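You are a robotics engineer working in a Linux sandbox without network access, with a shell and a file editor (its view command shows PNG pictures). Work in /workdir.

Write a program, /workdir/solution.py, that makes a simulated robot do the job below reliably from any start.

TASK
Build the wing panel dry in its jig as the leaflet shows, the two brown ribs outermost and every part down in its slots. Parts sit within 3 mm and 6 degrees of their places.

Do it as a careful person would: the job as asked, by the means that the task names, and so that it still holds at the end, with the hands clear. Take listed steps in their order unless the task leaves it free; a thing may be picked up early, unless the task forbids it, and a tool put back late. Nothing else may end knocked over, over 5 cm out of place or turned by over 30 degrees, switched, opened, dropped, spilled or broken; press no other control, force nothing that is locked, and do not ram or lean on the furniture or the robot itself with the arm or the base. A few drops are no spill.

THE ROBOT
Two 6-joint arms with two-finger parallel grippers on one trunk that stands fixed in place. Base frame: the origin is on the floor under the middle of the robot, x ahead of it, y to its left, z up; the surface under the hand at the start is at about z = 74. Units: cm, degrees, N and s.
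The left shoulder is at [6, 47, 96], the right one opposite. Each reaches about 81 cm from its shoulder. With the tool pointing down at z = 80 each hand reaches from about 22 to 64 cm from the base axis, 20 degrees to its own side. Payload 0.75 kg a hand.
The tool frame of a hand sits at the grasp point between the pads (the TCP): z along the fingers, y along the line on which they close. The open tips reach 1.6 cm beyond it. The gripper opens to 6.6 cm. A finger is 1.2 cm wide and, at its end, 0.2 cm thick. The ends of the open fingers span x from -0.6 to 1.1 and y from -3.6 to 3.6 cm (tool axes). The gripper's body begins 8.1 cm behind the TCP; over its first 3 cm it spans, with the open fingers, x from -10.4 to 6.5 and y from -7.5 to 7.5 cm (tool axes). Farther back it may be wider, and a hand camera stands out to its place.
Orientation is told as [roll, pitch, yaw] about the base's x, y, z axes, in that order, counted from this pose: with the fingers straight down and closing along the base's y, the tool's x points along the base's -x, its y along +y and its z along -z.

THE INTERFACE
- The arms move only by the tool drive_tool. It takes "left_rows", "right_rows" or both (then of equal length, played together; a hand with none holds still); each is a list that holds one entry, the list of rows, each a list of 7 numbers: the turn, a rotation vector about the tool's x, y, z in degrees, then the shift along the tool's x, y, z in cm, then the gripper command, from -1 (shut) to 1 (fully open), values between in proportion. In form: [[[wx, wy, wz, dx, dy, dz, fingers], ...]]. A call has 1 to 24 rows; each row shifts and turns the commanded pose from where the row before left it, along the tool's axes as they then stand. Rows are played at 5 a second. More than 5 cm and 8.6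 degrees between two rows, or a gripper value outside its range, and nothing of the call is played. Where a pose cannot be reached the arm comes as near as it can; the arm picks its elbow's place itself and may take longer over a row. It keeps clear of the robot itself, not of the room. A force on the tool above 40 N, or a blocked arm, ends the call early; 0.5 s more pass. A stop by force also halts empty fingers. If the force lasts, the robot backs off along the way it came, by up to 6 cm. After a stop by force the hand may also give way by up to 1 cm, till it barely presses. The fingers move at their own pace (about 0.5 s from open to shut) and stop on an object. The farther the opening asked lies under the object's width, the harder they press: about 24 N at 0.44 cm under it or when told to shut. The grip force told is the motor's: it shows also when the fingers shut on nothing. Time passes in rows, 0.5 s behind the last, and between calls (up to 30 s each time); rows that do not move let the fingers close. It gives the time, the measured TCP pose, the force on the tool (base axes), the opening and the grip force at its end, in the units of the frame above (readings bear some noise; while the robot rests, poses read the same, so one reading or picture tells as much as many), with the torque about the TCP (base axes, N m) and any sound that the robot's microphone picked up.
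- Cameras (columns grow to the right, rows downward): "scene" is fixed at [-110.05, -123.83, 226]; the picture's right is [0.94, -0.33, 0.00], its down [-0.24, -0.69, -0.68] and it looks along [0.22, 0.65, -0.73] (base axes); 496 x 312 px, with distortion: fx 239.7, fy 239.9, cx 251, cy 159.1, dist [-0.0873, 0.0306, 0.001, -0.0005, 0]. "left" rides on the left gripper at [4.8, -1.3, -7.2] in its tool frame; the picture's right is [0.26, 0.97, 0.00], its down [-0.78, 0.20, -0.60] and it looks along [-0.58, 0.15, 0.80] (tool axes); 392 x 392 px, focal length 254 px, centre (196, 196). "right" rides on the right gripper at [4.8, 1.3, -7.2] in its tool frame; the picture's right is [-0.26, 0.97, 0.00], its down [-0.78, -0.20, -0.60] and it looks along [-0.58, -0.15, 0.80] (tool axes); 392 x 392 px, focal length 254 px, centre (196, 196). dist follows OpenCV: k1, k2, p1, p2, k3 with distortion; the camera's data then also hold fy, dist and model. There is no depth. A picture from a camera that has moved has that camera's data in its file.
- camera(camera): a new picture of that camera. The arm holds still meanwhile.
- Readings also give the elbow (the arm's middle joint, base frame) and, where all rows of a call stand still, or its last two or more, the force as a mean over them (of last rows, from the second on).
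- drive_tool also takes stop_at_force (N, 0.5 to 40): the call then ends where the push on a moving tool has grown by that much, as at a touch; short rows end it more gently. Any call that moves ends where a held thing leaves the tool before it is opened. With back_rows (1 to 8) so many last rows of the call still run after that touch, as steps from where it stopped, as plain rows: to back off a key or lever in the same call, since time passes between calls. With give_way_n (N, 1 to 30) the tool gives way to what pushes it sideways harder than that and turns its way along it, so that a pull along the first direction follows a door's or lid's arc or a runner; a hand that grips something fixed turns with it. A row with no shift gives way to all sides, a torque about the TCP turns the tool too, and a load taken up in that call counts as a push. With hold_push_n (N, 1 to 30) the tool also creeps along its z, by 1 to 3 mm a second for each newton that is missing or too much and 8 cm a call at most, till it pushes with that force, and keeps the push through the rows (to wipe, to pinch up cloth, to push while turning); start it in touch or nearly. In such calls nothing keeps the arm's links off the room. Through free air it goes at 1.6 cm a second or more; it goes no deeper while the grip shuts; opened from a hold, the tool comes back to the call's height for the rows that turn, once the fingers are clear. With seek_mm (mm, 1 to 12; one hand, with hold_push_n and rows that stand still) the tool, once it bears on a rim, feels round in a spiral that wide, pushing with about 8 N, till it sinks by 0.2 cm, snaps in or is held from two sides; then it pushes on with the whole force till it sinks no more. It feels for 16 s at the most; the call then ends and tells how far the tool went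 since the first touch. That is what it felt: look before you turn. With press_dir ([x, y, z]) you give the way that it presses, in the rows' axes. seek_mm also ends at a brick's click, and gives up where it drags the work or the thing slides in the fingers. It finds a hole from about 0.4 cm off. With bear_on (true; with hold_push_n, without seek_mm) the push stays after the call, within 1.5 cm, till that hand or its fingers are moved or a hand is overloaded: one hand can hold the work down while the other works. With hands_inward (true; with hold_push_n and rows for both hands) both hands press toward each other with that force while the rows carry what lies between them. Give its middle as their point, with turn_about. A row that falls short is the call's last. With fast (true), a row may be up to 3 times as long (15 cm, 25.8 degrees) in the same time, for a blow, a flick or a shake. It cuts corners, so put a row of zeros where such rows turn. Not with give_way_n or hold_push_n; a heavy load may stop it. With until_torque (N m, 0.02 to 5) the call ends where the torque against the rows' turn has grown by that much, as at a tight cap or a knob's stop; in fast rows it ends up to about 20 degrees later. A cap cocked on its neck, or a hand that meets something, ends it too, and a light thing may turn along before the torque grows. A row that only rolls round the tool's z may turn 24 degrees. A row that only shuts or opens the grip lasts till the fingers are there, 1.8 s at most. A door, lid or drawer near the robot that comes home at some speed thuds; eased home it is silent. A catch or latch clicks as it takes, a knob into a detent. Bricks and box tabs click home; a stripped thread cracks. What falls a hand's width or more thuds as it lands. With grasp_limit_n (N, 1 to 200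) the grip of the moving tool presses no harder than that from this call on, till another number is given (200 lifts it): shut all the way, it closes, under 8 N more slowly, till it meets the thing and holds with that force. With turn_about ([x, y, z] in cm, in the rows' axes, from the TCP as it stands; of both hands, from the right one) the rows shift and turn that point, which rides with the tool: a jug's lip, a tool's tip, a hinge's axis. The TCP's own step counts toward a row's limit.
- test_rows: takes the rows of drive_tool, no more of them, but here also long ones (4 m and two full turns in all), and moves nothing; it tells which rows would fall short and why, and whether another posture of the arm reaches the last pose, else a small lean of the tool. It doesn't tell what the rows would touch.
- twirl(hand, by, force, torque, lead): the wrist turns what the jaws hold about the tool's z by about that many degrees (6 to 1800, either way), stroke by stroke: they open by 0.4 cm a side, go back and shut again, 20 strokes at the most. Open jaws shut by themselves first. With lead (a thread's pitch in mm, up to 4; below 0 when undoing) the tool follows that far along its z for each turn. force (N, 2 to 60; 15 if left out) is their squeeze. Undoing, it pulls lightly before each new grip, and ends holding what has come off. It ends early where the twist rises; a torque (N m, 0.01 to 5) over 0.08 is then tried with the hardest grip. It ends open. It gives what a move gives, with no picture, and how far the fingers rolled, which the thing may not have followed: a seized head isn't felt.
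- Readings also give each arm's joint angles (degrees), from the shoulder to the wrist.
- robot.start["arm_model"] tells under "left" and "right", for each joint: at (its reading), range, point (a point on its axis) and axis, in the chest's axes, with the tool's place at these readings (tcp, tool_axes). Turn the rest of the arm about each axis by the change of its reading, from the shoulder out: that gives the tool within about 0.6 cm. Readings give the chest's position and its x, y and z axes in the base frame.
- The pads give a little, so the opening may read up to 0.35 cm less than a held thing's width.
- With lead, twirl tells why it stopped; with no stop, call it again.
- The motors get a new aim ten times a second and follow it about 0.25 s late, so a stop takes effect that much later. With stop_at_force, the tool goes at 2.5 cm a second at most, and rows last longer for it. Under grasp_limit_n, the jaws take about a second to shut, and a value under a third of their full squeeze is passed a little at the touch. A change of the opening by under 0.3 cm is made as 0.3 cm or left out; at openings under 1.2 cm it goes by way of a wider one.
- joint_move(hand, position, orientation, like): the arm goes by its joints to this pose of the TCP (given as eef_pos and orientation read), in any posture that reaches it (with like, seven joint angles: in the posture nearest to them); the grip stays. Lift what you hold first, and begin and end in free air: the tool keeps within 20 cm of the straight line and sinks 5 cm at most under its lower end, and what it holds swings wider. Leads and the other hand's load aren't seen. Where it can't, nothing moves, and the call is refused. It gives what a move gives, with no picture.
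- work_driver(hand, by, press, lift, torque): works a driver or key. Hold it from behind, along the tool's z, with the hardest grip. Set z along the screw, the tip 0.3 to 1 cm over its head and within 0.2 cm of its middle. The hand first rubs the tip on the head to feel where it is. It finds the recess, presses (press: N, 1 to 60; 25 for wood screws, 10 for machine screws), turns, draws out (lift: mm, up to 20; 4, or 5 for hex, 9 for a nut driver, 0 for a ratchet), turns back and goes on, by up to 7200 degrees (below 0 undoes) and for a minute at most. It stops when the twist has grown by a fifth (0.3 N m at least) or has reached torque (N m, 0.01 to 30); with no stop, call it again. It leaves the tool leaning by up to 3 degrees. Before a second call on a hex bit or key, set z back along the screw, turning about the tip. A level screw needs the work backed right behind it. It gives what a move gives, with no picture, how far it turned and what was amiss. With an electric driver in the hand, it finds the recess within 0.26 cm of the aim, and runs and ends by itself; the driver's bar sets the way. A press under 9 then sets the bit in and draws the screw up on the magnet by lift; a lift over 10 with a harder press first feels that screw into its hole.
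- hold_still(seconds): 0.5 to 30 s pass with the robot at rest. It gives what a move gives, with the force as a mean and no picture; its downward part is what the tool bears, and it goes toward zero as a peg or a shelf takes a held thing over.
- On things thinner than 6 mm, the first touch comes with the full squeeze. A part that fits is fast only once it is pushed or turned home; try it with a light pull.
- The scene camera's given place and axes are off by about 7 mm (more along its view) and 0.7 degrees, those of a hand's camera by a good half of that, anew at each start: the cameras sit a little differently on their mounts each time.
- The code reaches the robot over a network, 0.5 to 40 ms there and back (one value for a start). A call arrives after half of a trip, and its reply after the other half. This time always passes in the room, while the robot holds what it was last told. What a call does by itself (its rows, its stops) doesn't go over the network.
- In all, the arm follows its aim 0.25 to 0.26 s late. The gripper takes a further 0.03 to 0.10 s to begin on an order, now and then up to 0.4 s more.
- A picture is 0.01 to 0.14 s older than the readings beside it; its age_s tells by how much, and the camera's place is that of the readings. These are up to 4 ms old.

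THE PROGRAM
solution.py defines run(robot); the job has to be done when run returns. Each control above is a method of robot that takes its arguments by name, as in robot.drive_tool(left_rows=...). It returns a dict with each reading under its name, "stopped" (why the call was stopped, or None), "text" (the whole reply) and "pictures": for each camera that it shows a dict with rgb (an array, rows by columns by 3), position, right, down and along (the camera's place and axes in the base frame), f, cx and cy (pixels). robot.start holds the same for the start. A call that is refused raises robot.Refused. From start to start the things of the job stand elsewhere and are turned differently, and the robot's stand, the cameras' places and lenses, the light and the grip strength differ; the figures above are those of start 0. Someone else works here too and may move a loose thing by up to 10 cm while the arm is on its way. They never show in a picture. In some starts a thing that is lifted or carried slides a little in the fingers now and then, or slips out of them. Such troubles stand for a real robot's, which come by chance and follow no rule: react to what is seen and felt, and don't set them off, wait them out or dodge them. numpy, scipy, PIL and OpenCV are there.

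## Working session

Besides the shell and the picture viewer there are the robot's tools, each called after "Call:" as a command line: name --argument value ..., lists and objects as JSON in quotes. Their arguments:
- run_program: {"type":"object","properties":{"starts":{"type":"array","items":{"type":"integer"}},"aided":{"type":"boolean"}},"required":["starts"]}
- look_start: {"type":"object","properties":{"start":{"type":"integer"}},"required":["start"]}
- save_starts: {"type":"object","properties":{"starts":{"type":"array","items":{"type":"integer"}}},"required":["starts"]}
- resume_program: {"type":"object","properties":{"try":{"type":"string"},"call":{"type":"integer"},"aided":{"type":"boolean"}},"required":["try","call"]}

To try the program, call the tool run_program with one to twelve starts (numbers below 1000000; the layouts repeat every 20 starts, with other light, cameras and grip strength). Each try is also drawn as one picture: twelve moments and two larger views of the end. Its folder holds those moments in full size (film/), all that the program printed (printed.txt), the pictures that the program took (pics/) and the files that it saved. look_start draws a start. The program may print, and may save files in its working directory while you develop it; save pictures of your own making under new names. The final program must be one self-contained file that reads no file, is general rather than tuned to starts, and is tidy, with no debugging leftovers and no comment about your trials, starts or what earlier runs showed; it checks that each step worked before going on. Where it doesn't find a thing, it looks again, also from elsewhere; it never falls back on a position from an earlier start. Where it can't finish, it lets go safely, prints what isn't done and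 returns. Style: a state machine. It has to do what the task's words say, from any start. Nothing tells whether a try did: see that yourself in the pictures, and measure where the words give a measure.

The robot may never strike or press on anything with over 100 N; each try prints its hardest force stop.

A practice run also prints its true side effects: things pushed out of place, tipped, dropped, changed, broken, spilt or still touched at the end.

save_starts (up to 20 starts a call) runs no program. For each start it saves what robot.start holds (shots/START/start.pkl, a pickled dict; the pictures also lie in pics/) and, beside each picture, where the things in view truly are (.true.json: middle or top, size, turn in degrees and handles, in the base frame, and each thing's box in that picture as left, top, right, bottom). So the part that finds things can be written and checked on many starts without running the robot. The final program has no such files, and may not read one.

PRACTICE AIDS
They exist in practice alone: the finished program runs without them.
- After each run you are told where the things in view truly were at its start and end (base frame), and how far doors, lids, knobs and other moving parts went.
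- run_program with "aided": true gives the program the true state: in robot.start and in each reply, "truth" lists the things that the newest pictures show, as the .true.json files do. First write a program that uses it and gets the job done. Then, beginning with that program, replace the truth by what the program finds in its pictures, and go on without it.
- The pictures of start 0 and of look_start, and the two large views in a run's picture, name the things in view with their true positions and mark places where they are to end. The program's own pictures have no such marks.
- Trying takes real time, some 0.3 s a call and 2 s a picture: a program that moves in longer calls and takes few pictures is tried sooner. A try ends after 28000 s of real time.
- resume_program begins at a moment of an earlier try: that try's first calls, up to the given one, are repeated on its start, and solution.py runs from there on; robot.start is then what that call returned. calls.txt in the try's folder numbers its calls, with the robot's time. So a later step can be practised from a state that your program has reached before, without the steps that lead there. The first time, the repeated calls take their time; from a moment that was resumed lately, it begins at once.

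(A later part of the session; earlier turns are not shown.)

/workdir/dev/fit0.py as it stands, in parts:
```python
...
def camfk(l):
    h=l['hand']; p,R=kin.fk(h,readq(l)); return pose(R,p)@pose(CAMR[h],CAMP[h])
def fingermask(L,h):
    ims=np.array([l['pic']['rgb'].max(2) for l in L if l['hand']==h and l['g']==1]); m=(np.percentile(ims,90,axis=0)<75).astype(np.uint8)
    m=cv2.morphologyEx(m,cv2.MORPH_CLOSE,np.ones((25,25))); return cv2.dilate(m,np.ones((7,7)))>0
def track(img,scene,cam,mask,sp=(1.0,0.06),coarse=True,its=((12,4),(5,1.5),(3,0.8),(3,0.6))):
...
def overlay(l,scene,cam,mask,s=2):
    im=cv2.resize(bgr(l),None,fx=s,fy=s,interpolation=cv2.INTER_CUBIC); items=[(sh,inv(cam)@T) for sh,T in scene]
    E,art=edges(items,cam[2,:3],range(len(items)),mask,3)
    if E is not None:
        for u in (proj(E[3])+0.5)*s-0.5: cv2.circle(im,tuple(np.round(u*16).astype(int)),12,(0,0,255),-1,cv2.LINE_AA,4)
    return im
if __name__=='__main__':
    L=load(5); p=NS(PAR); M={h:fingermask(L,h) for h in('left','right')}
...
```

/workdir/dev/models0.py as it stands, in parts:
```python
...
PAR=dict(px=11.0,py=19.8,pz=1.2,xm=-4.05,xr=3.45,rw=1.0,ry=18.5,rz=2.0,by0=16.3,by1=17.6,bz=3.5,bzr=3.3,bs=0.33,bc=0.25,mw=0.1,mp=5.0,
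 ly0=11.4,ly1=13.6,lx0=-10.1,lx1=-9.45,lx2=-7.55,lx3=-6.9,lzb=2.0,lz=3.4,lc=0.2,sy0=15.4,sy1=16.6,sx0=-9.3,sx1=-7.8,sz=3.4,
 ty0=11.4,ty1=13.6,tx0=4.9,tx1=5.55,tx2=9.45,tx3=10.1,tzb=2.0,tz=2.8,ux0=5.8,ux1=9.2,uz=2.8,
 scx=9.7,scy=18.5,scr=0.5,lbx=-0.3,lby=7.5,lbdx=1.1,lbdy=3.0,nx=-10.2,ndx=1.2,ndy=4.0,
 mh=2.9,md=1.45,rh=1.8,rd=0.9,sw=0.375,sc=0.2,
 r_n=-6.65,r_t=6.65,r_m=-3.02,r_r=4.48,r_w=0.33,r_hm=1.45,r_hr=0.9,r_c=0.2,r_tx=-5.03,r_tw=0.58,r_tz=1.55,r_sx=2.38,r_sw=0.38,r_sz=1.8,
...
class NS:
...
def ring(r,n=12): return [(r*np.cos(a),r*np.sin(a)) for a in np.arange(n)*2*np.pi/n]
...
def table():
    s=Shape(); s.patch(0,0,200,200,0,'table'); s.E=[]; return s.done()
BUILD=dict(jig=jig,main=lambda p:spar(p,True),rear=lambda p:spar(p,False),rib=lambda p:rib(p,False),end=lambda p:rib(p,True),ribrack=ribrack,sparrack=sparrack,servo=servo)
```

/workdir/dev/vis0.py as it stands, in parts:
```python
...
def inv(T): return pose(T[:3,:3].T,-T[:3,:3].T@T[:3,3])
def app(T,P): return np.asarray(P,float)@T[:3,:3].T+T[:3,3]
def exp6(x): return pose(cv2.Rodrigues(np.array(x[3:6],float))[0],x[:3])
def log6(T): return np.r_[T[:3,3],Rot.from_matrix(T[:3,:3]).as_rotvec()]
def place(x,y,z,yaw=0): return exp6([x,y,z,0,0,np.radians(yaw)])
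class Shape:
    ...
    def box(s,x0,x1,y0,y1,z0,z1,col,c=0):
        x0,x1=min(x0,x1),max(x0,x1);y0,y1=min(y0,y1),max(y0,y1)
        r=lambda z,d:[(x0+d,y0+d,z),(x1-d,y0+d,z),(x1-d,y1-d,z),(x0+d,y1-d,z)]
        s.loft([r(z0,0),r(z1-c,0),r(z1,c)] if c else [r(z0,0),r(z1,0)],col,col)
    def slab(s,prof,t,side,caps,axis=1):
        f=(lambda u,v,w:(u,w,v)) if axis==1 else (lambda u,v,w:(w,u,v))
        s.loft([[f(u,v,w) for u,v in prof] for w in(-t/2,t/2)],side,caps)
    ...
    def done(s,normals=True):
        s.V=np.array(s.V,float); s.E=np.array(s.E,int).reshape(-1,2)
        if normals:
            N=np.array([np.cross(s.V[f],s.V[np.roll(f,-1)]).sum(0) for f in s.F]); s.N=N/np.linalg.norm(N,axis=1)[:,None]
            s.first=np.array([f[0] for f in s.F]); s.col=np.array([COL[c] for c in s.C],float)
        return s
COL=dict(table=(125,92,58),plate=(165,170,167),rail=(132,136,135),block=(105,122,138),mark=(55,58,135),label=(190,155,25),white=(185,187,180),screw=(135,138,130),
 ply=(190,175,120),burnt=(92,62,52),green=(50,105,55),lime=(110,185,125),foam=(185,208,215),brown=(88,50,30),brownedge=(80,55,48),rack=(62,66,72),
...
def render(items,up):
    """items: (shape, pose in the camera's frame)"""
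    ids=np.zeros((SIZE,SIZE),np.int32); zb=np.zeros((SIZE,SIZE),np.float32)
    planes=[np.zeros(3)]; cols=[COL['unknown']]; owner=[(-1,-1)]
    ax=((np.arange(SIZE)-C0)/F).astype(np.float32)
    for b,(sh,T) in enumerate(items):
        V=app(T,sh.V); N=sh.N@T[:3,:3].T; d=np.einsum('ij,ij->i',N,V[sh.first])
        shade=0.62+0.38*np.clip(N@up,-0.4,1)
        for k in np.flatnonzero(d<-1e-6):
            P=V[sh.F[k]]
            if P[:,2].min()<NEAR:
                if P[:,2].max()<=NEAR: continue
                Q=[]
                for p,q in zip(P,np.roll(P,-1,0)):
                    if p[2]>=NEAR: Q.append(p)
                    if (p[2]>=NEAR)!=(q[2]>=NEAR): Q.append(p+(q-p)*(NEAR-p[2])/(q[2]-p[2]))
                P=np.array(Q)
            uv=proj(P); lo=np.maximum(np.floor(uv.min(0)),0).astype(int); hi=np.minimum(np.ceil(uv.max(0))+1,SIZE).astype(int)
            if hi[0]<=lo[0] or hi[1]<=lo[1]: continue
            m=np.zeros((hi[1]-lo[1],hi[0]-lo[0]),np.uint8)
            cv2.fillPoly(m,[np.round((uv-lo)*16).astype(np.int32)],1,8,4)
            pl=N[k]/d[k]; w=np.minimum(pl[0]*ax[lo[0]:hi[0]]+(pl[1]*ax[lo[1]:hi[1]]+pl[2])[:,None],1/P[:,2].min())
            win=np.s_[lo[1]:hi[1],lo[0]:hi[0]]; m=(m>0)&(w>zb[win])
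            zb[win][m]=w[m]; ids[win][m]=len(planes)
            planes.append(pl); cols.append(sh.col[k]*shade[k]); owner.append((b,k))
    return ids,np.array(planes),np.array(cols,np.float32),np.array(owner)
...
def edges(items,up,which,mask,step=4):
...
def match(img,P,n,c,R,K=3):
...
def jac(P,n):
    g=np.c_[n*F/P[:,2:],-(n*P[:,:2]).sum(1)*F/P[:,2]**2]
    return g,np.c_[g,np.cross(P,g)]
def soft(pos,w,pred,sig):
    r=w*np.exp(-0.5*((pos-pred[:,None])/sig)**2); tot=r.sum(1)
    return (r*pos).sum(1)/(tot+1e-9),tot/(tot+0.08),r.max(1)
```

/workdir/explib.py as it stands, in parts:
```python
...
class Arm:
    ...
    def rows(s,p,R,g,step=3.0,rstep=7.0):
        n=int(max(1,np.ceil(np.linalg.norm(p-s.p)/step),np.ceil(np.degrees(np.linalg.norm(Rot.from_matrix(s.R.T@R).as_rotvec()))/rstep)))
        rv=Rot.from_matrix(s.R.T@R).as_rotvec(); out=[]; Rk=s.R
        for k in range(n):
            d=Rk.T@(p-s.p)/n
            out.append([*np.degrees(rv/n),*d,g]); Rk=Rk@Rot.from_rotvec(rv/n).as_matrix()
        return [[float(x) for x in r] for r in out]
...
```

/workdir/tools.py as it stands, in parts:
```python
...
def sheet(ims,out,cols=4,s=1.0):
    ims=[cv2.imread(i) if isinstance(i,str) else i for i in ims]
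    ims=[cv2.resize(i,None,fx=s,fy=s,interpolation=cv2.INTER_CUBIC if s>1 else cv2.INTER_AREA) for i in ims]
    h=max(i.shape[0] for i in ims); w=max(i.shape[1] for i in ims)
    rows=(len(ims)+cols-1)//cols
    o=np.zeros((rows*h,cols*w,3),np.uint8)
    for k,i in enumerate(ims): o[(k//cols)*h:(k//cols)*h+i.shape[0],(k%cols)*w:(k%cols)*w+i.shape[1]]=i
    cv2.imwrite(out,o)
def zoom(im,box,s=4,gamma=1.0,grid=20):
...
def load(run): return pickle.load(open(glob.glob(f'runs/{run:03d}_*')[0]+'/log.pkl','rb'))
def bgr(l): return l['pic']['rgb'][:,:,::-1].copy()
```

View /workdir/tmp/a.png

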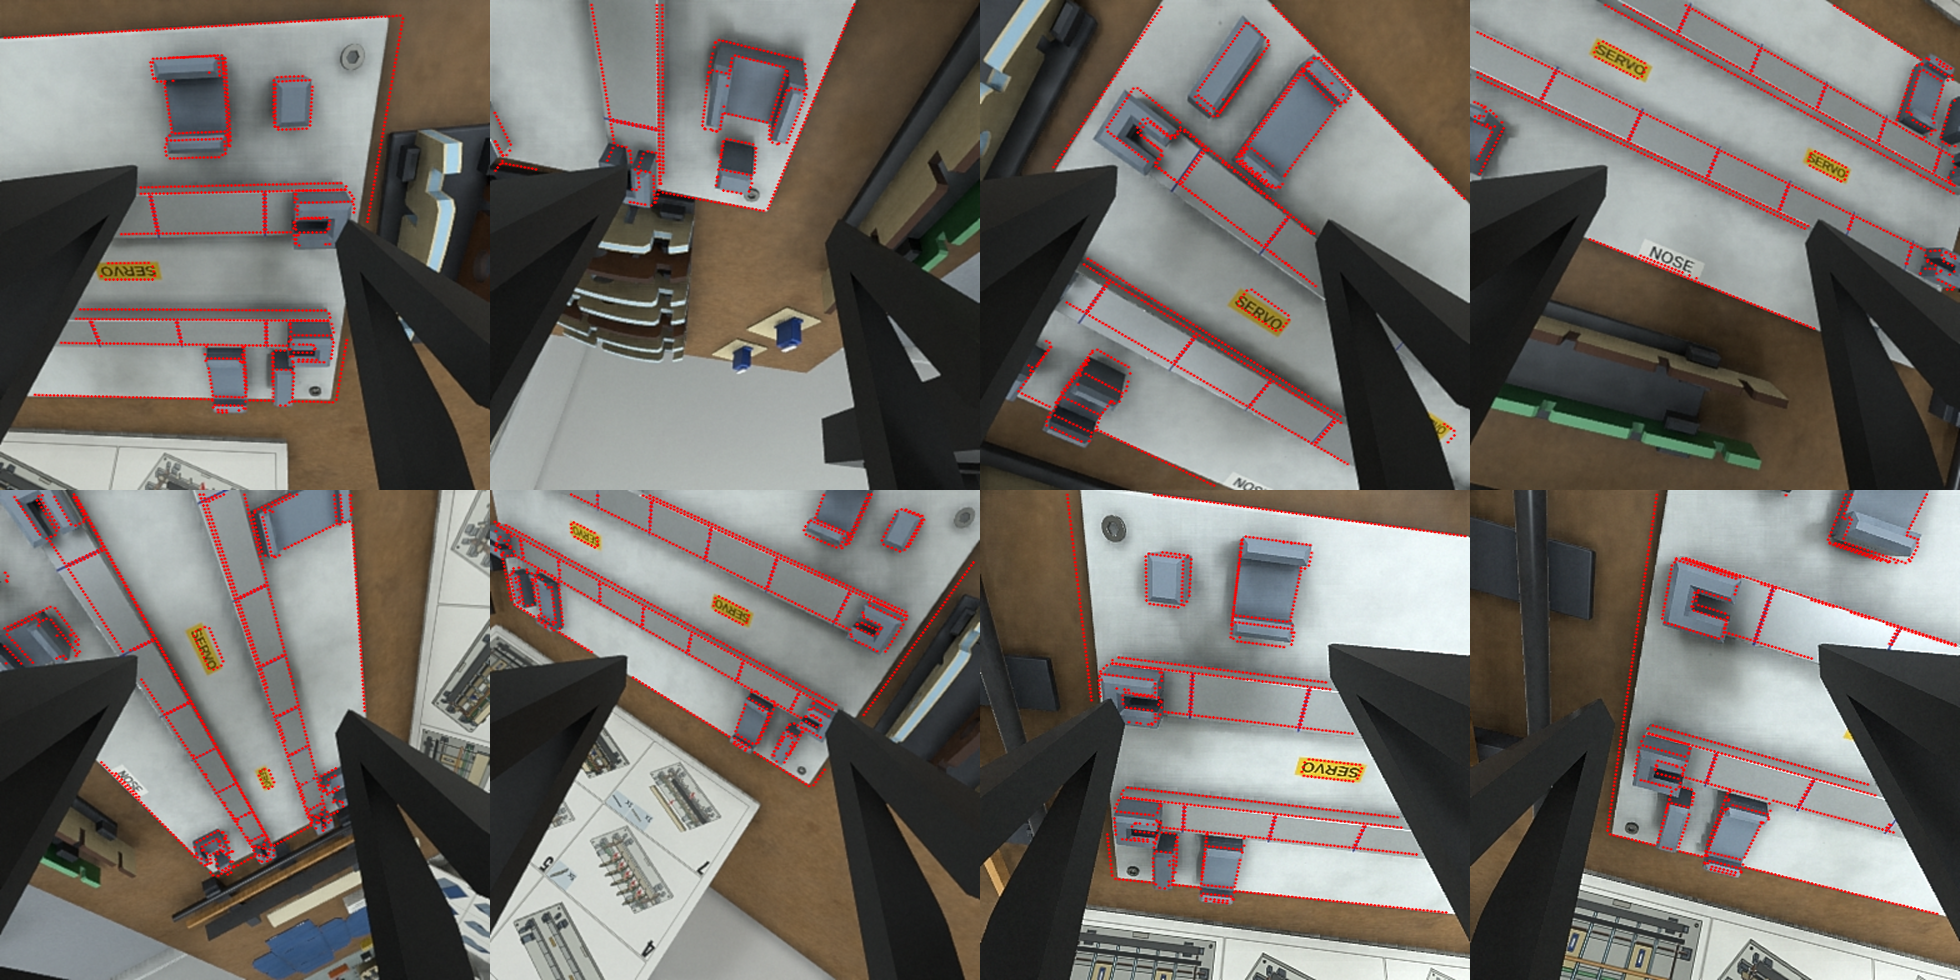

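```bash
cd /workdir; grep -ho '"name": "[a-z ]*\(holder\|leaflet\|box\)[^}]*' shots/*/pics/*.true.json | grep -v "rib holder\|spar holder" | cut -c1-150| sort -u | head; python3 -c "
from tools import *
L=load(5);K=load(4)
f=lambda l:bgr(l)[::-1,::-1].copy()
sheet([zoom(f(K[22]),(70,0,320,170),3,0.6),zoom(f(K[25]),(30,130,280,320),3,0.6),zoom(f(L[113]),(20,150,270,380),3,0.6),zoom(f(L[107]),(0,150,250,392),3,0.6)],'tmp/a.png',2)
"
```

```text
"name": "strip holder", "centre": [44.9, -43.9, 75.0], "size": [19.6, 22.0, 2.0], "yaw": -89.0, "tilt": 0, "foot_top_z": [74.0, 76.0]
"name": "strip holder", "centre": [44.9, -43.9, 75.0], "size": [19.6, 22.0, 2.0], "yaw": -89.0, "tilt": 0, "foot_top_z": [74.0, 76.0], "box": [0, 132,
"name": "strip holder", "centre": [44.9, -43.9, 75.0], "size": [19.6, 22.0, 2.0], "yaw": -89.0, "tilt": 0, "foot_top_z": [74.0, 76.0], "box": [189, 58
"name": "strip holder", "centre": [45.4, -40.5, 75.0], "size": [19.6, 22.0, 2.0], "yaw": -101.0, "tilt": 0, "foot_top_z": [74.0, 76.0]
"name": "strip holder", "centre": [45.4, -40.5, 75.0], "size": [19.6, 22.0, 2.0], "yaw": -101.0, "tilt": 0, "foot_top_z": [74.0, 76.0], "box": [0, 123
"name": "strip holder", "centre": [45.4, -40.5, 75.0], "size": [19.6, 22.0, 2.0], "yaw": -101.0, "tilt": 0, "foot_top_z": [74.0, 76.0], "box": [369, 1
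"name": "wing panel leaflet", "centre": [73.2, -13.8, 87.3], "size": [42.0, 19.3, 26.5], "yaw": -91.0, "tilt": 0, "foot_top_z": [74.0, 100.5]
"name": "wing panel leaflet", "centre": [73.2, -13.8, 87.3], "size": [42.0, 19.3, 26.5], "yaw": -91.0, "tilt": 0, "foot_top_z": [74.0, 100.5], "box": 
```

View /workdir/tmp/a.png

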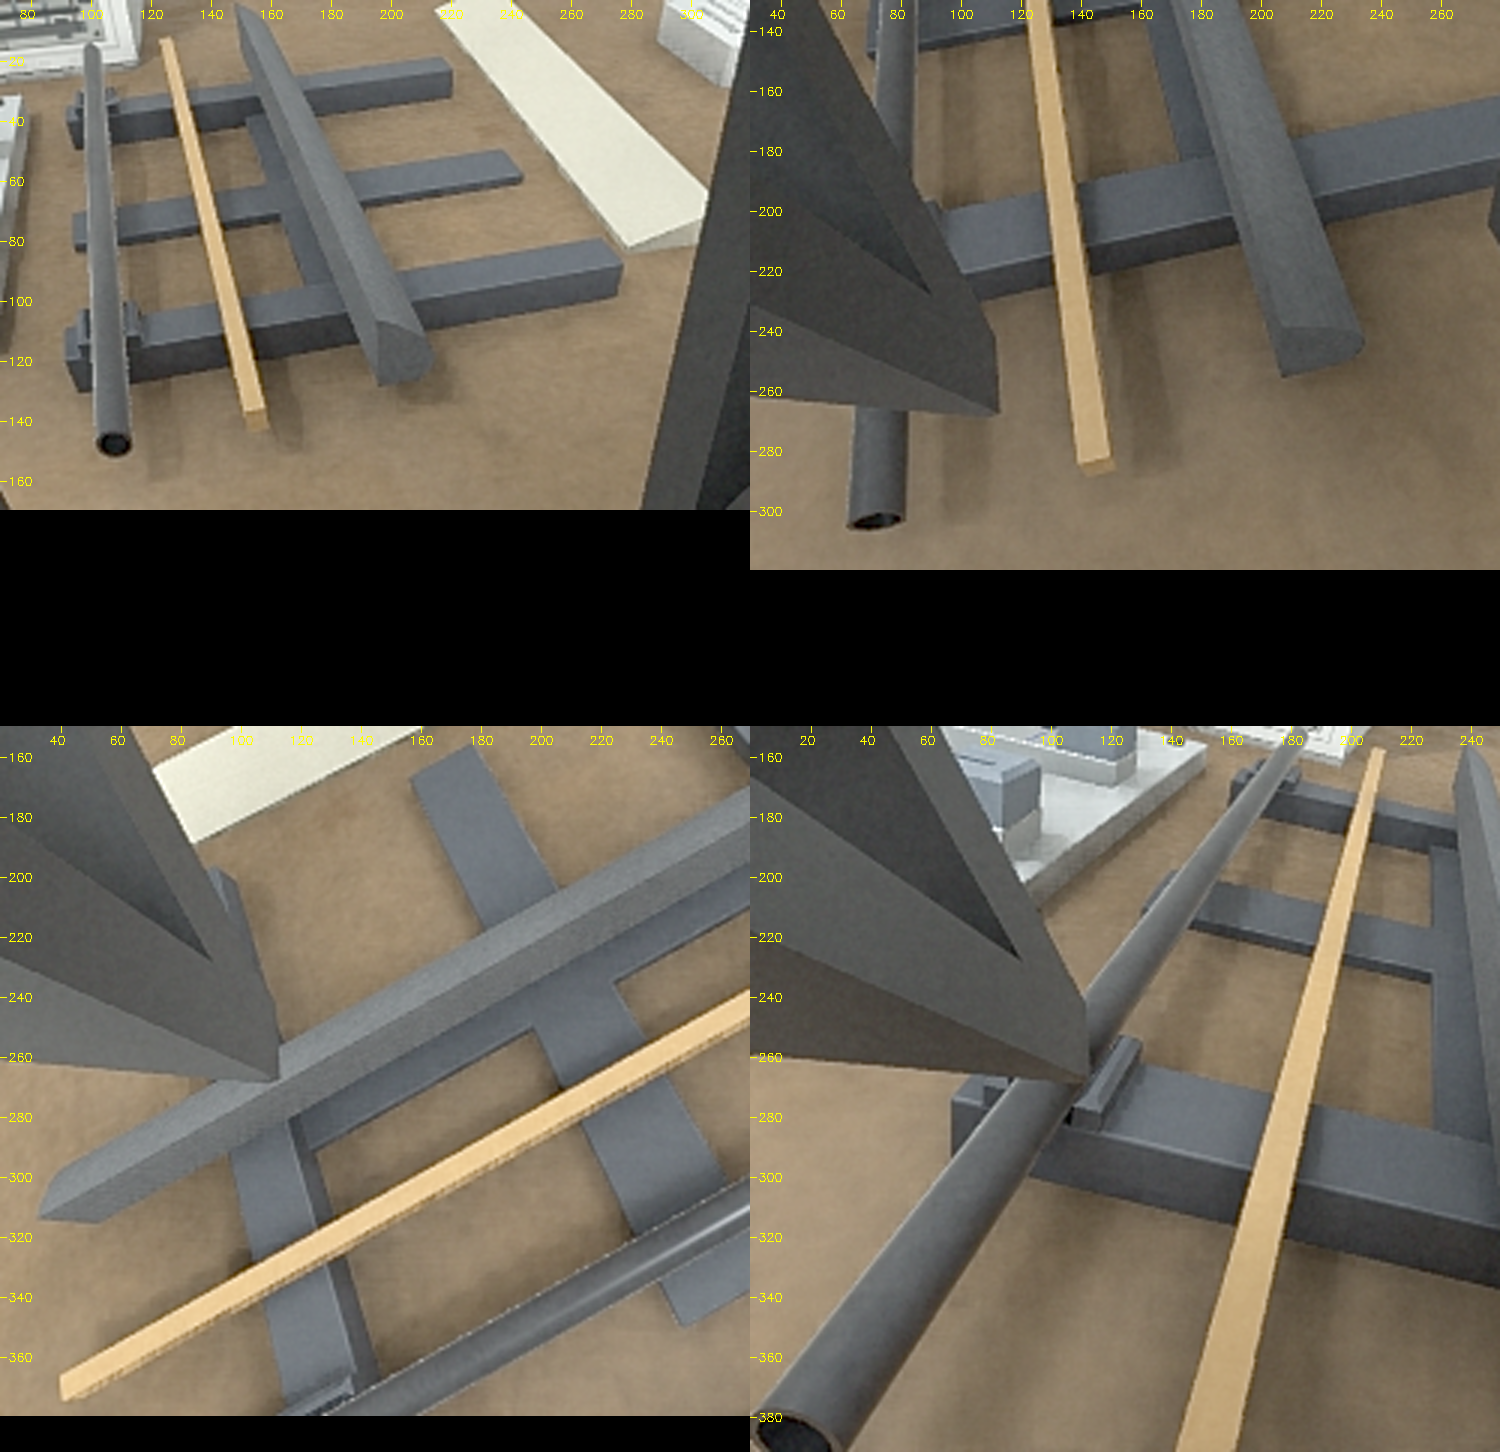

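```bash
cd /workdir; cat >> dev/models0.py <<'E'
PAR.update(wz=1.4,wy0=9.0,wy1=11.0,wx=9.8,wm=1.5,wmz=0.4,ws=1.5,wc0=0.55,wc1=0.95,wcx=8.2,e0=0.1,e1=2.1,e2=1.75,e3=1.25,e4=0.75,e5=0.25,e6=0.03,eh=2.3,tt=0.12,th=1.3,stw=0.3,sth=0.8,tr=0.5)
def striprack(p):
    s=Shape()
    for g in(-1,1):
        s.box(-p.wx,p.wx,g*p.wy0,g*p.wy1,0,p.wz,'rack')
        for f in(-1,1): s.box(p.wcx+f*p.wc0,p.wcx+f*p.wc1,g*p.wy0,g*p.wy1,p.wz,2.0,'rack')
    s.box(-p.wx,p.wx,-p.wm,p.wm,0,p.wmz,'rack'); s.box(-p.ws,p.ws,-p.wy0,p.wy0,0,p.wmz,'rack'); return s
def tube(p):
    s=Shape(); s.slab([(a,b+0.5) for a,b in ring(p.tr,16)],32.6,'carbon','carbon'); return s
def stringer(p):
    s=Shape(); s.box(-p.stw,p.stw,-16.3,16.3,0,p.sth,'spruce'); return s
def nose(p):
    s=Shape(); s.slab([(0.9,0),(0.9,p.eh),(0.1,p.e1),(-0.5,p.e2),(-0.82,p.e3),(-0.9,p.e4),(-0.6,p.e5),(-0.1,p.e6)],30.6,'nose','nose'); return s
def tail(p):
    s=Shape(); s.slab([(-1.9,0),(1.9,0),(1.9,p.tt),(-1.9,p.th)],30.6,'tail','tail'); return s
BUILD.update(striprack=striprack,tube=tube,stringer=stringer,nose=nose,tail=tail)
NAMES={'main spar':'main','rear spar':'rear','end rib':'end','foam core rib':'rib','servo mount':'servo','carbon tube':'tube','spruce stringer':'stringer','leading edge strip':'nose','trailing edge strip':'tail','spar holder':'sparrack','rib holder':'ribrack','strip holder':'striprack'}
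E
cat > dev/ba.py <<'E'
from fit0 import *
import os
L=load(5); M={h:fingermask(L,h) for h in('left','right')}
T={}
for l in L:
    for t in l['truth']:
        if t['name'] in NAMES: T[(t['name'],tuple(t['centre']))]=t
OBJ=[['jig',50.3,-2.7,74,3.0]]+[[NAMES[t['name']],t['centre'][0],t['centre'][1],t['foot_top_z'][0],t['yaw']+(180 if t['name']=='strip holder' else 90)] for t in T.values()]
O0=np.array([o[1:] for o in OBJ]); O=O0.copy(); par=dict(PAR)
idx=[k for k,l in enumerate(L) if l['tag']!='finger']
cams={}
if os.path.exists('tmp/ba.pkl'):
    p,O,cams=pickle.load(open('tmp/ba.pkl','rb')); par.update(p)
FIX={'mp','kp','rt'}
keys=[k for k in par if k not in FIX]
def scene():
    S={n:f(NS(par)).done() for n,f in BUILD.items()}
    return [(table(),place(50,0,74))]+[(S[o[0]],place(*x)) for o,x in zip(OBJ,O)]
def retrack(ks,force=False):
    sc=scene()
    for k in ks:
        l=L[k]; img=l['pic']['rgb'].astype(np.float32); res=[]
        if k in cams and not force: res.append(track(img,sc,cams[k],M[l['hand']],coarse=False))
        res.append(track(img,sc,camfk(l),M[l['hand']],sp=(0.7,0.04)))
        cams[k]=max(res,key=lambda r:r[1])[0]
def step(R,sig):
    sc=scene(); dV={}
    for n,f in BUILD.items():
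        V0=np.array(f(NS(par)).V); dV[n]=np.array([(np.array(f(NS({**par,k:par[k]+1e-3})).V)-V0)/1e-3 for k in keys])
    ng=len(keys)+3*len(OBJ); data=[]; Q={}
    for k in idx:
        l=L[k]; cam=cams[k]; items=[(s,inv(cam)@T) for s,T in sc]
        E,art=edges(items,cam[2,:3],range(len(items)),M[l['hand']],3)
        b,e,t,P,n,c=E; pos,w,sim=match(l['pic']['rgb'].astype(np.float32),P,n,c,R); g,J=jac(P,n)
        G=np.zeros((len(b),ng),np.float32)
        for j in np.unique(b):
            m=b==j; sh,Tc=items[j]; gl=g[m]@Tc[:3,:3]; ee=sh.E[e[m]]; D=dV[OBJ[j-1][0]]
            d=D[:,ee[:,0]]*(1-t[m,None])+D[:,ee[:,1]]*t[m,None]
            G[m,:len(keys)]=np.einsum('kij,ij->ik',d,gl)
            gw=g[m]@cam[:3,:3].T; r=app(cam,P[m])[:,:2]-O[j-1,:2]; o=len(keys)+3*(j-1)
            G[m,o]=gw[:,0]; G[m,o+1]=gw[:,1]; G[m,o+2]=(r[:,0]*gw[:,1]-r[:,1]*gw[:,0])*np.pi/180
        data.append((k,pos,w,-J,G))
    x=np.zeros(ng); xc={k:np.zeros(6) for k in idx}
    so=np.tile([0.03,0.03,0.3],len(OBJ)); so[:3]=10
    pg=np.r_[np.full(len(keys),1/0.3**2),1/so**2]; g0=np.r_[[par[k]-PAR[k] for k in keys],(O-O0)[:,[0,1,3]].ravel()]
    pc=np.diag(1/np.repeat([1.0,0.06],3)**2)
    for s in np.geomspace(max(sig,R/3),sig,5):
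        H=np.diag(pg); bb=-pg*g0; back=[]
        for k,pos,w,J,G in data:
            tgt,ww,q=soft(pos,w,J@xc[k]+G@x,s); W=ww/(4*max(s,1)**2); Q[k]=q.mean()
            A=np.linalg.inv(J.T@(J*W[:,None])+pc); B=J.T@(G*W[:,None]); r=J.T@(W*tgt)-pc@log6(inv(camfk(L[k]))@cams[k])
            H+=G.T@(G*W[:,None])-B.T@A@B; bb+=G.T@(W*tgt)-B.T@A@r; back.append((k,A,B,r))
        x=np.linalg.solve(H,bb)
        for k,A,B,r in back: xc[k]=A@(r-B@x)
    for i,k in enumerate(keys): par[k]+=x[i]
    O[:,[0,1,3]]+=x[len(keys):].reshape(-1,3)
    for k in idx: cams[k]=cams[k]@exp6(xc[k])
    print('step',R,np.mean(list(Q.values())),abs(x[:len(keys)]).max(),flush=True)
    return Q,np.sqrt(np.diag(np.linalg.inv(H)))
def save(): pickle.dump((par,O,cams),open('tmp/ba.pkl','wb'))
if __name__=='__main__':
    for rep in range(2):
        retrack(idx)
        for R,sig in((10,2),(8,1.5),(6,1),(4,0.7)): Q,sd=step(R,sig)
    save()
    print(' '.join(f'{k}={par[k]:.2f}'+('?' if sd[i]>0.03 else '') for i,k in enumerate(keys)))
    print(' '.join(f'{k}:{q:.2f}' for k,q in Q.items())); print(O-O0)
E
export OMP_NUM_THREADS=1; time python3 dev/ba.py
```

```text
step 10 0.3964228555553601 0.46131802270992606
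step 8 0.39519723131559 0.20168509100505821
step 6 0.3759467961690107 0.08765878326941609
step 4 0.3549324913236173 0.10789519125806865
step 10 0.5307022621304295 0.10474597158330354
step 8 0.5224484744219919 0.1269486040225498
step 6 0.4927312153385234 0.09464920849692403
step 4 0.4622273278368686 0.0918309450197548
px=11.07 py=19.48 pz=1.13 xm=-3.98 xr=3.52 rw=1.08 ry=18.41 rz=2.14 by0=16.20 by1=17.54 bz=3.47 bzr=3.48 bs=0.27 bc=0.01 mw=0.14 ly0=11.41 ly1=13.60 lx0=-10.13 lx1=-9.53 lx2=-7.67 lx3=-7.06 lzb=2.15 lz=3.17 lc=-0.00 sy0=15.42 sy1=16.61 sx0=-9.34 sx1=-7.87 sz=3.17 ty0=11.41 ty1=13.60 tx0=5.08 tx1=5.72 tx2=9.56 tx3=10.17 tzb=2.14 tz=2.68 ux0=5.89 ux1=9.38 uz=2.68 scx=9.70? scy=18.50? scr=0.50? lbx=-0.26 lby=7.50 lbdx=1.16 lbdy=3.55 nx=-10.36? ndx=1.40? ndy=4.03? mh=2.89 md=1.37 rh=1.83 rd=0.88 sw=0.33 sc=0.16 r_n=-6.65 r_t=6.64 r_m=-3.00 r_r=4.51 r_w=0.27 r_hm=1.48 r_hr=0.94 r_c=0.13 r_tx=-5.07 r_tw=0.52 r_tz=1.67 r_sx=2.50 r_sw=0.34 r_sz=1.57 h0=2.30 h1=2.69 h2=2.90 h3=3.03 h4=2.94 h5=2.78 h6=2.45 h7=2.28 h8=1.83 h9=1.32 hx=-0.31 hz=1.38 hr=0.64 kx=6.69 ky=11.76 kz=0.49 kcx0=4.86 kcx1=6.23 kcy0=0.31 kcy1=0.89 kcz=1.45 gx=3.16 gy=13.48 gz=0.52 gcy0=11.49 gcx0=0.28 gcx1=1.00 gcz=1.70 vx=3.41 vy=2.14 vz=0.24 v0=-2.17 v1=0.17 vw=0.59 vh=2.39 vf=0.43 vfz=0.27 vn0=-1.92 vn1=-0.10? vnw=0.31? vnz0=2.83 vnz=2.85 wz=1.33 wy0=8.98 wy1=11.01 wx=9.76 wm=1.42 wmz=0.40 ws=1.20 wc0=0.68 wc1=0.98 wcx=8.18 e0=0.10? e1=1.77 e2=1.44 e3=1.15 e4=0.72 e5=0.08 e6=0.00? eh=2.29 tt=0.25 th=1.27 stw=0.30 sth=0.78 tr=0.48
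6:0.51 7:0.49 8:0.45 9:0.55 10:0.52 11:0.19 12:0.45 13:0.46 14:0.48 15:0.52 16:0.47 17:0.42 18:0.42 19:0.48 20:0.48 21:0.46 22:0.42 23:0.45 24:0.50 25:0.41 26:0.47 27:0.48 28:0.44 29:0.40 30:0.47 31:0.50 32:0.43 33:0.45 34:0.49 35:0.53 36:0.54 37:0.54 38:0.50 39:0.48 40:0.54 41:0.49 42:0.39 43:0.50 44:0.47 45:0.51 46:0.52 47:0.46 48:0.60 49:0.52 50:0.46 51:0.47 52:0.48 53:0.59 54:0.49 55:0.46 56:0.55 63:0.50 64:0.50 65:0.48 66:0.41 67:0.45 68:0.52 69:0.44 70:0.48 71:0.44 72:0.46 73:0.43 74:0.51 75:0.42 76:0.46 77:0.43 78:0.45 79:0.36 80:0.48 81:0.45 82:0.46 83:0.41 84:0.41 85:0.45 86:0.51 87:0.47 88:0.42 89:0.57 90:0.48 91:0.42 92:0.42 93:0.51 94:0.49 95:0.53 96:0.46 97:0.55 98:0.46 99:0.38 100:0.35 101:0.42 102:0.34 103:0.45 104:0.52 105:0.45 106:0.66 107:0.45 108:0.42 109:0.31 110:0.44 111:0.37 112:0.32 113:0.42 114:0.33
[[ 0.88 -0.81  0.   -2.98]
 [-0.02 -0.02  0.   -0.2 ]
 [-0.01 -0.02  0.   -0.23]
 [ 0.01  0.01  0.    0.08]
 [ 0.01 -0.01  0.    0.17]
 [ 0.01 -0.01  0.    0.15]
 [-0.    0.01  0.    0.06]
 [-0.02  0.02  0.    0.11]
 [-0.01 -0.04  0.    0.02]
 [-0.01  0.01  0.    0.1 ]
 [ 0.01  0.06  0.   -0.3 ]
 [-0.02 -0.03  0.   -0.33]
 [ 0.01  0.02  0.   -0.33]
 [-0.01  0.03  0.    0.06]
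 [-0.01 -0.    0.    0.01]
 [-0.04 -0.02  0.   -0.2 ]
 [ 0.12  0.01  0.    0.17]
 [-0.01 -0.02  0.   -0.3 ]
 [-0.01  0.    0.    0.12]]
real	2m34.070s
user	2m31.983s
sys	0m1.968s
```

```bash
cd /workdir; cat > dev/col.py <<'E'
from ba import *
sc=scene(); rows=[]
for k in idx:
    l=L[k]; cam=cams[k]; items=[(s,inv(cam)@T) for s,T in sc]
    ids,planes,cols,owner=render(items,cam[2,:3]); f=ids.astype(np.float32)
    core=(cv2.erode(f,np.ones((3,3)))==cv2.dilate(f,np.ones((3,3))))&~M[l['hand']]
    im=l['pic']['rgb']
    for i in np.unique(ids[core]):
        if i==0: continue
        m=core&(ids==i); b,fk=owner[i]; sh,T=sc[b]
        if b==0: m&=cv2.dilate((ids>1).astype(np.uint8),np.ones((15,15)))>0
        if m.sum()<12: continue
        rows.append((k,sh.C[fk],T[:3,:3]@sh.N[fk],np.median(im[m],0),m.sum()))
import collections
for h in('left','right'):
  print(h)
  D=collections.defaultdict(list)
  for k,c,n,v,a in rows:
    if L[k]['hand']!=h: continue
    key='top' if n[2]>0.9 else 'cham' if n[2]>0.3 else 'under' if n[2]<-0.3 else ('+x' if n[0]>0.7 else '-x' if n[0]<-0.7 else '+y' if n[1]>0 else '-y')
    D[c,key].append(v)
  for c in COL:
    s=' '.join(f"{key}:{np.median(D[c,key],0).astype(int)}" for key in('top','cham','+x','-x','+y','-y') if len(D[c,key])>2)
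    if s: print(c,s)
print([ (k,int(v[0])) for k,c,n,v,a in rows if c=='table'][::3])
E
python3 dev/col.py
```

```text
left
table top:[93 79 55]
plate top:[158 165 164] -x:[96 96 93] +y:[79 78 71]
rail top:[134 141 140] +x:[80 83 80] -x:[111 118 117] +y:[92 96 92]
block top:[107 122 135] +x:[52 58 62] -x:[56 66 74] +y:[61 70 76] -y:[57 65 71]
mark top:[ 65  73 110]
label top:[163 143  50]
white top:[202 207 204]
ply +x:[93 85 64] -x:[98 93 74] +y:[82 77 59] -y:[69 64 48]
burnt top:[67 51 43] cham:[54 41 35] +y:[27 21 18] -y:[25 19 17]
green +x:[21 41 21]
lime top:[100 157 116] cham:[ 74 122  87] +y:[38 67 45]
foam top:[151 177 188] cham:[130 154 167] +x:[51 61 61] -x:[ 81  98 104]
brown +y:[48 32 21] -y:[38 26 17]
brownedge top:[57 47 42] cham:[47 39 35] +x:[17 12  8] -x:[30 24 22]
rack top:[40 42 44] cham:[41 44 44] +x:[21 21 19] -x:[17 19 21] +y:[27 27 27] -y:[21 22 22]
servo top:[ 46  74 127] +x:[33 47 75] +y:[37 55 95] -y:[31 50 89]
horn top:[215 222 219]
tray top:[194 187 153]
spruce +y:[108  83  51]
nose +y:[49 50 51]
tail top:[201 199 174]
right
table top:[100  82  60]
plate top:[200 211 209] -x:[142 145 141] -y:[85 85 79]
rail top:[169 178 177] +x:[112 120 118] -x:[138 148 147] -y:[95 99 97]
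block top:[130 148 162] +x:[58 67 71] -x:[66 77 86] +y:[69 79 86] -y:[64 73 79]
mark top:[ 60  72 129]
label top:[214 192  70]
white top:[241 248 246]
ply +x:[115 106  82] -x:[139 132 104] -y:[89 85 66]
burnt top:[90 72 62] cham:[67 52 44] -y:[33 27 21]
green +x:[29 51 29]
lime top:[133 204 157] -y:[53 80 54]
foam top:[178 209 216]
brown -y:[46 32 23]
rack top:[61 67 69] cham:[50 55 59] +x:[31 30 28] -x:[32 31 31] +y:[31 32 33] -y:[21 21 20]
servo +x:[43 57 87] -y:[34 51 99]
tray top:[218 212 173]
carbon top:[52 54 55] cham:[44 46 47] +y:[34 34 33] -y:[29 28 25]
spruce top:[206 164 106] +y:[100  74  42] -y:[78 56 31]
nose cham:[73 77 77] -x:[49 50 48] +y:[48 50 50] -y:[43 45 45]
tail top:[220 219 193]
[(6, 90), (9, 105), (12, 76), (15, 120), (18, 59), (21, 119), (24, 100), (27, 76), (30, 113), (33, 87), (36, 97), (39, 88), (42, 108), (45, 107), (48, 113), (51, 81), (54, 96), (63, 103), (66, 92), (69, 73), (72, 92), (75, 92), (78, 87), (81, 91), (84, 88), (87, 111), (90, 94), (93, 117), (96, 110), (99, 118), (102, 106), (105, 106), (108, 94), (111, 102), (114, 92)]
```

```bash
cd /workdir; python3 - <<'E'
import re,pickle
s=open('dev/vis0.py').read()
a=s.index('COL=dict'); b=s.index('F=254.4')
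s=s[:a]+"""COL=dict(table=(100,82,58),plate=(178,187,186),rail=(150,158,157),block=(118,135,148),mark=(50,58,125),label=(190,168,50),white=(220,226,223),
 ply=(200,188,148),burnt=(80,62,52),green=(50,92,50),lime=(118,182,137),foam=(165,195,203),brown=(90,62,42),brownedge=(64,52,46),rack=(52,56,59),
 servo=(52,84,150),horn=(228,235,232),tray=(208,202,165),carbon=(52,54,55),spruce=(200,158,100),nose=(80,84,84),tail=(215,213,187),finger=(28,28,28),unknown=(110,110,110))
"""+s[b:]
s=s.replace('shade=0.62+0.38*np.clip(N@up,-0.4,1)','shade=0.52+0.48*np.clip(N@up,-0.3,1)')
open('dev/vis0.py','w').write(s)
par,O,cams=pickle.load(open('tmp/ba.pkl','rb'))
par.update(bc=0.25,lc=0.2,bz=3.72,bzr=3.72,lz=3.38,sz=3.38,tz=2.88,uz=2.88,vfz=0.5,vnz0=2.72,vnz=2.92,e1=2.0,e2=1.6)
pickle.dump((par,O,cams),open('tmp/ba.pkl','wb'))
s=open('dev/ba.py').read()
s=s.replace("FIX={'mp','kp','rt'}","FIX={'mp','kp','rt','bc','lc','vfz','vnz0'}").replace("for rep in range(2):","for rep in range(1):").replace("((10,2),(8,1.5),(6,1),(4,0.7))","((6,1.5),(4,1),(4,0.7),(3,0.6),(3,0.6))")
open('dev/ba.py','w').write(s)
E
export OMP_NUM_THREADS=1; time python3 dev/ba.py | head -7; cat > dev/ov.py <<'E'
from ba import *
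sc=scene()
def two(k,box,s=3):
    l=L[k]; im=overlay(l,sc,cams[k],M[l['hand']],s); im=(255*(im/255.)**0.7).astype(np.uint8)
    return im[box[1]*s:box[3]*s,box[0]*s:box[2]*s]
sheet([two(k,(50,0,350,180)) for k in map(int,sys.argv[1:])],'tmp/a.png',2)
E
python3 dev/ov.py 23 36 49 47 102 9
```

```text
step 6 0.5595057417325583 0.14263161498307805
step 4 0.5253411981238458 0.06635159382449668
step 4 0.4859971814350073 0.03428831414432152
step 3 0.4702119165275143 0.0480045518873438
step 3 0.4705533780403079 0.01975571208944682
px=11.07 py=19.48 pz=1.13 xm=-3.98 xr=3.52 rw=1.08 ry=18.42 rz=2.14 by0=16.20 by1=17.51 bz=3.69 bzr=3.69 bs=0.26 mw=0.14 ly0=11.41 ly1=13.60 lx0=-10.13 lx1=-9.53 lx2=-7.67 lx3=-7.06 lzb=2.15 lz=3.36 sy0=15.42 sy1=16.61 sx0=-9.34 sx1=-7.87 sz=3.36 ty0=11.41 ty1=13.60 tx0=5.09 tx1=5.71 tx2=9.57 tx3=10.17 tzb=2.13 tz=2.86 ux0=5.90 ux1=9.37 uz=2.86 scx=9.70? scy=18.50? scr=0.50? lbx=-0.26 lby=7.50 lbdx=1.16 lbdy=3.55 nx=-10.43 ndx=1.27 ndy=4.03? mh=2.88 md=1.38 rh=1.83 rd=0.89 sw=0.32 sc=0.16 r_n=-6.66 r_t=6.64 r_m=-3.00 r_r=4.49 r_w=0.27 r_hm=1.47 r_hr=0.96 r_c=0.04 r_tx=-5.09 r_tw=0.52 r_tz=1.66 r_sx=2.46 r_sw=0.33 r_sz=1.57 h0=2.31 h1=2.69 h2=2.90 h3=3.03 h4=2.94 h5=2.78 h6=2.43 h7=2.28 h8=1.84 h9=1.31 hx=-0.35 hz=1.23 hr=0.79 kx=6.72 ky=11.76 kz=0.50 kcx0=4.86 kcx1=6.24 kcy0=0.31 kcy1=0.89 kcz=1.44 gx=3.16 gy=13.48 gz=0.53 gcy0=11.49 gcx0=0.27 gcx1=1.00 gcz=1.69 vx=3.41 vy=2.14 vz=0.25 v0=-2.17 v1=0.17 vw=0.59 vh=2.41 vf=0.42 vn0=-1.92? vn1=-0.10? vnw=0.25 vnz=2.86 wz=1.34 wy0=8.98 wy1=11.00 wx=9.77 wm=1.42 wmz=0.41 ws=1.20 wc0=0.68 wc1=0.99 wcx=8.18 e0=0.10? e1=1.89 e2=1.43 e3=1.03 e4=0.71 e5=0.09 e6=0.05? eh=2.29 tt=0.26 th=1.28 stw=0.30 sth=0.78 tr=0.48
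6:0.48 7:0.45 8:0.42 9:0.55 10:0.57 11:0.45 12:0.41 13:0.42 14:0.47 15:0.49 16:0.50 17:0.42 18:0.43 19:0.46 20:0.48 21:0.44 22:0.43 23:0.45 24:0.46 25:0.40 26:0.43 27:0.49 28:0.45 29:0.40 30:0.47 31:0.46 32:0.39 33:0.44 34:0.46 35:0.55 36:0.54 37:0.55 38:0.53 39:0.47 40:0.53 41:0.49 42:0.47 43:0.49 44:0.49 45:0.53 46:0.54 47:0.55 48:0.63 49:0.56 50:0.46 51:0.48 52:0.52 53:0.67 54:0.50 55:0.45 56:0.59 63:0.45 64:0.46 65:0.47 66:0.41 67:0.45 68:0.53 69:0.41 70:0.46 71:0.44 72:0.44 73:0.46 74:0.46 75:0.39 76:0.45 77:0.42 78:0.45 79:0.39 80:0.47 81:0.37 82:0.40 83:0.42 84:0.39 85:0.43 86:0.51 87:0.46 88:0.44 89:0.57 90:0.43 91:0.39 92:0.42 93:0.50 94:0.53 95:0.50 96:0.52 97:0.51 98:0.46 99:0.39 100:0.37 101:0.50 102:0.36 103:0.53 104:0.57 105:0.49 106:0.75 107:0.51 108:0.43 109:0.36 110:0.48 111:0.45 112:0.36 113:0.47 114:0.43
real	1m22.028s
user	1m20.485s
sys	0m1.540s
```

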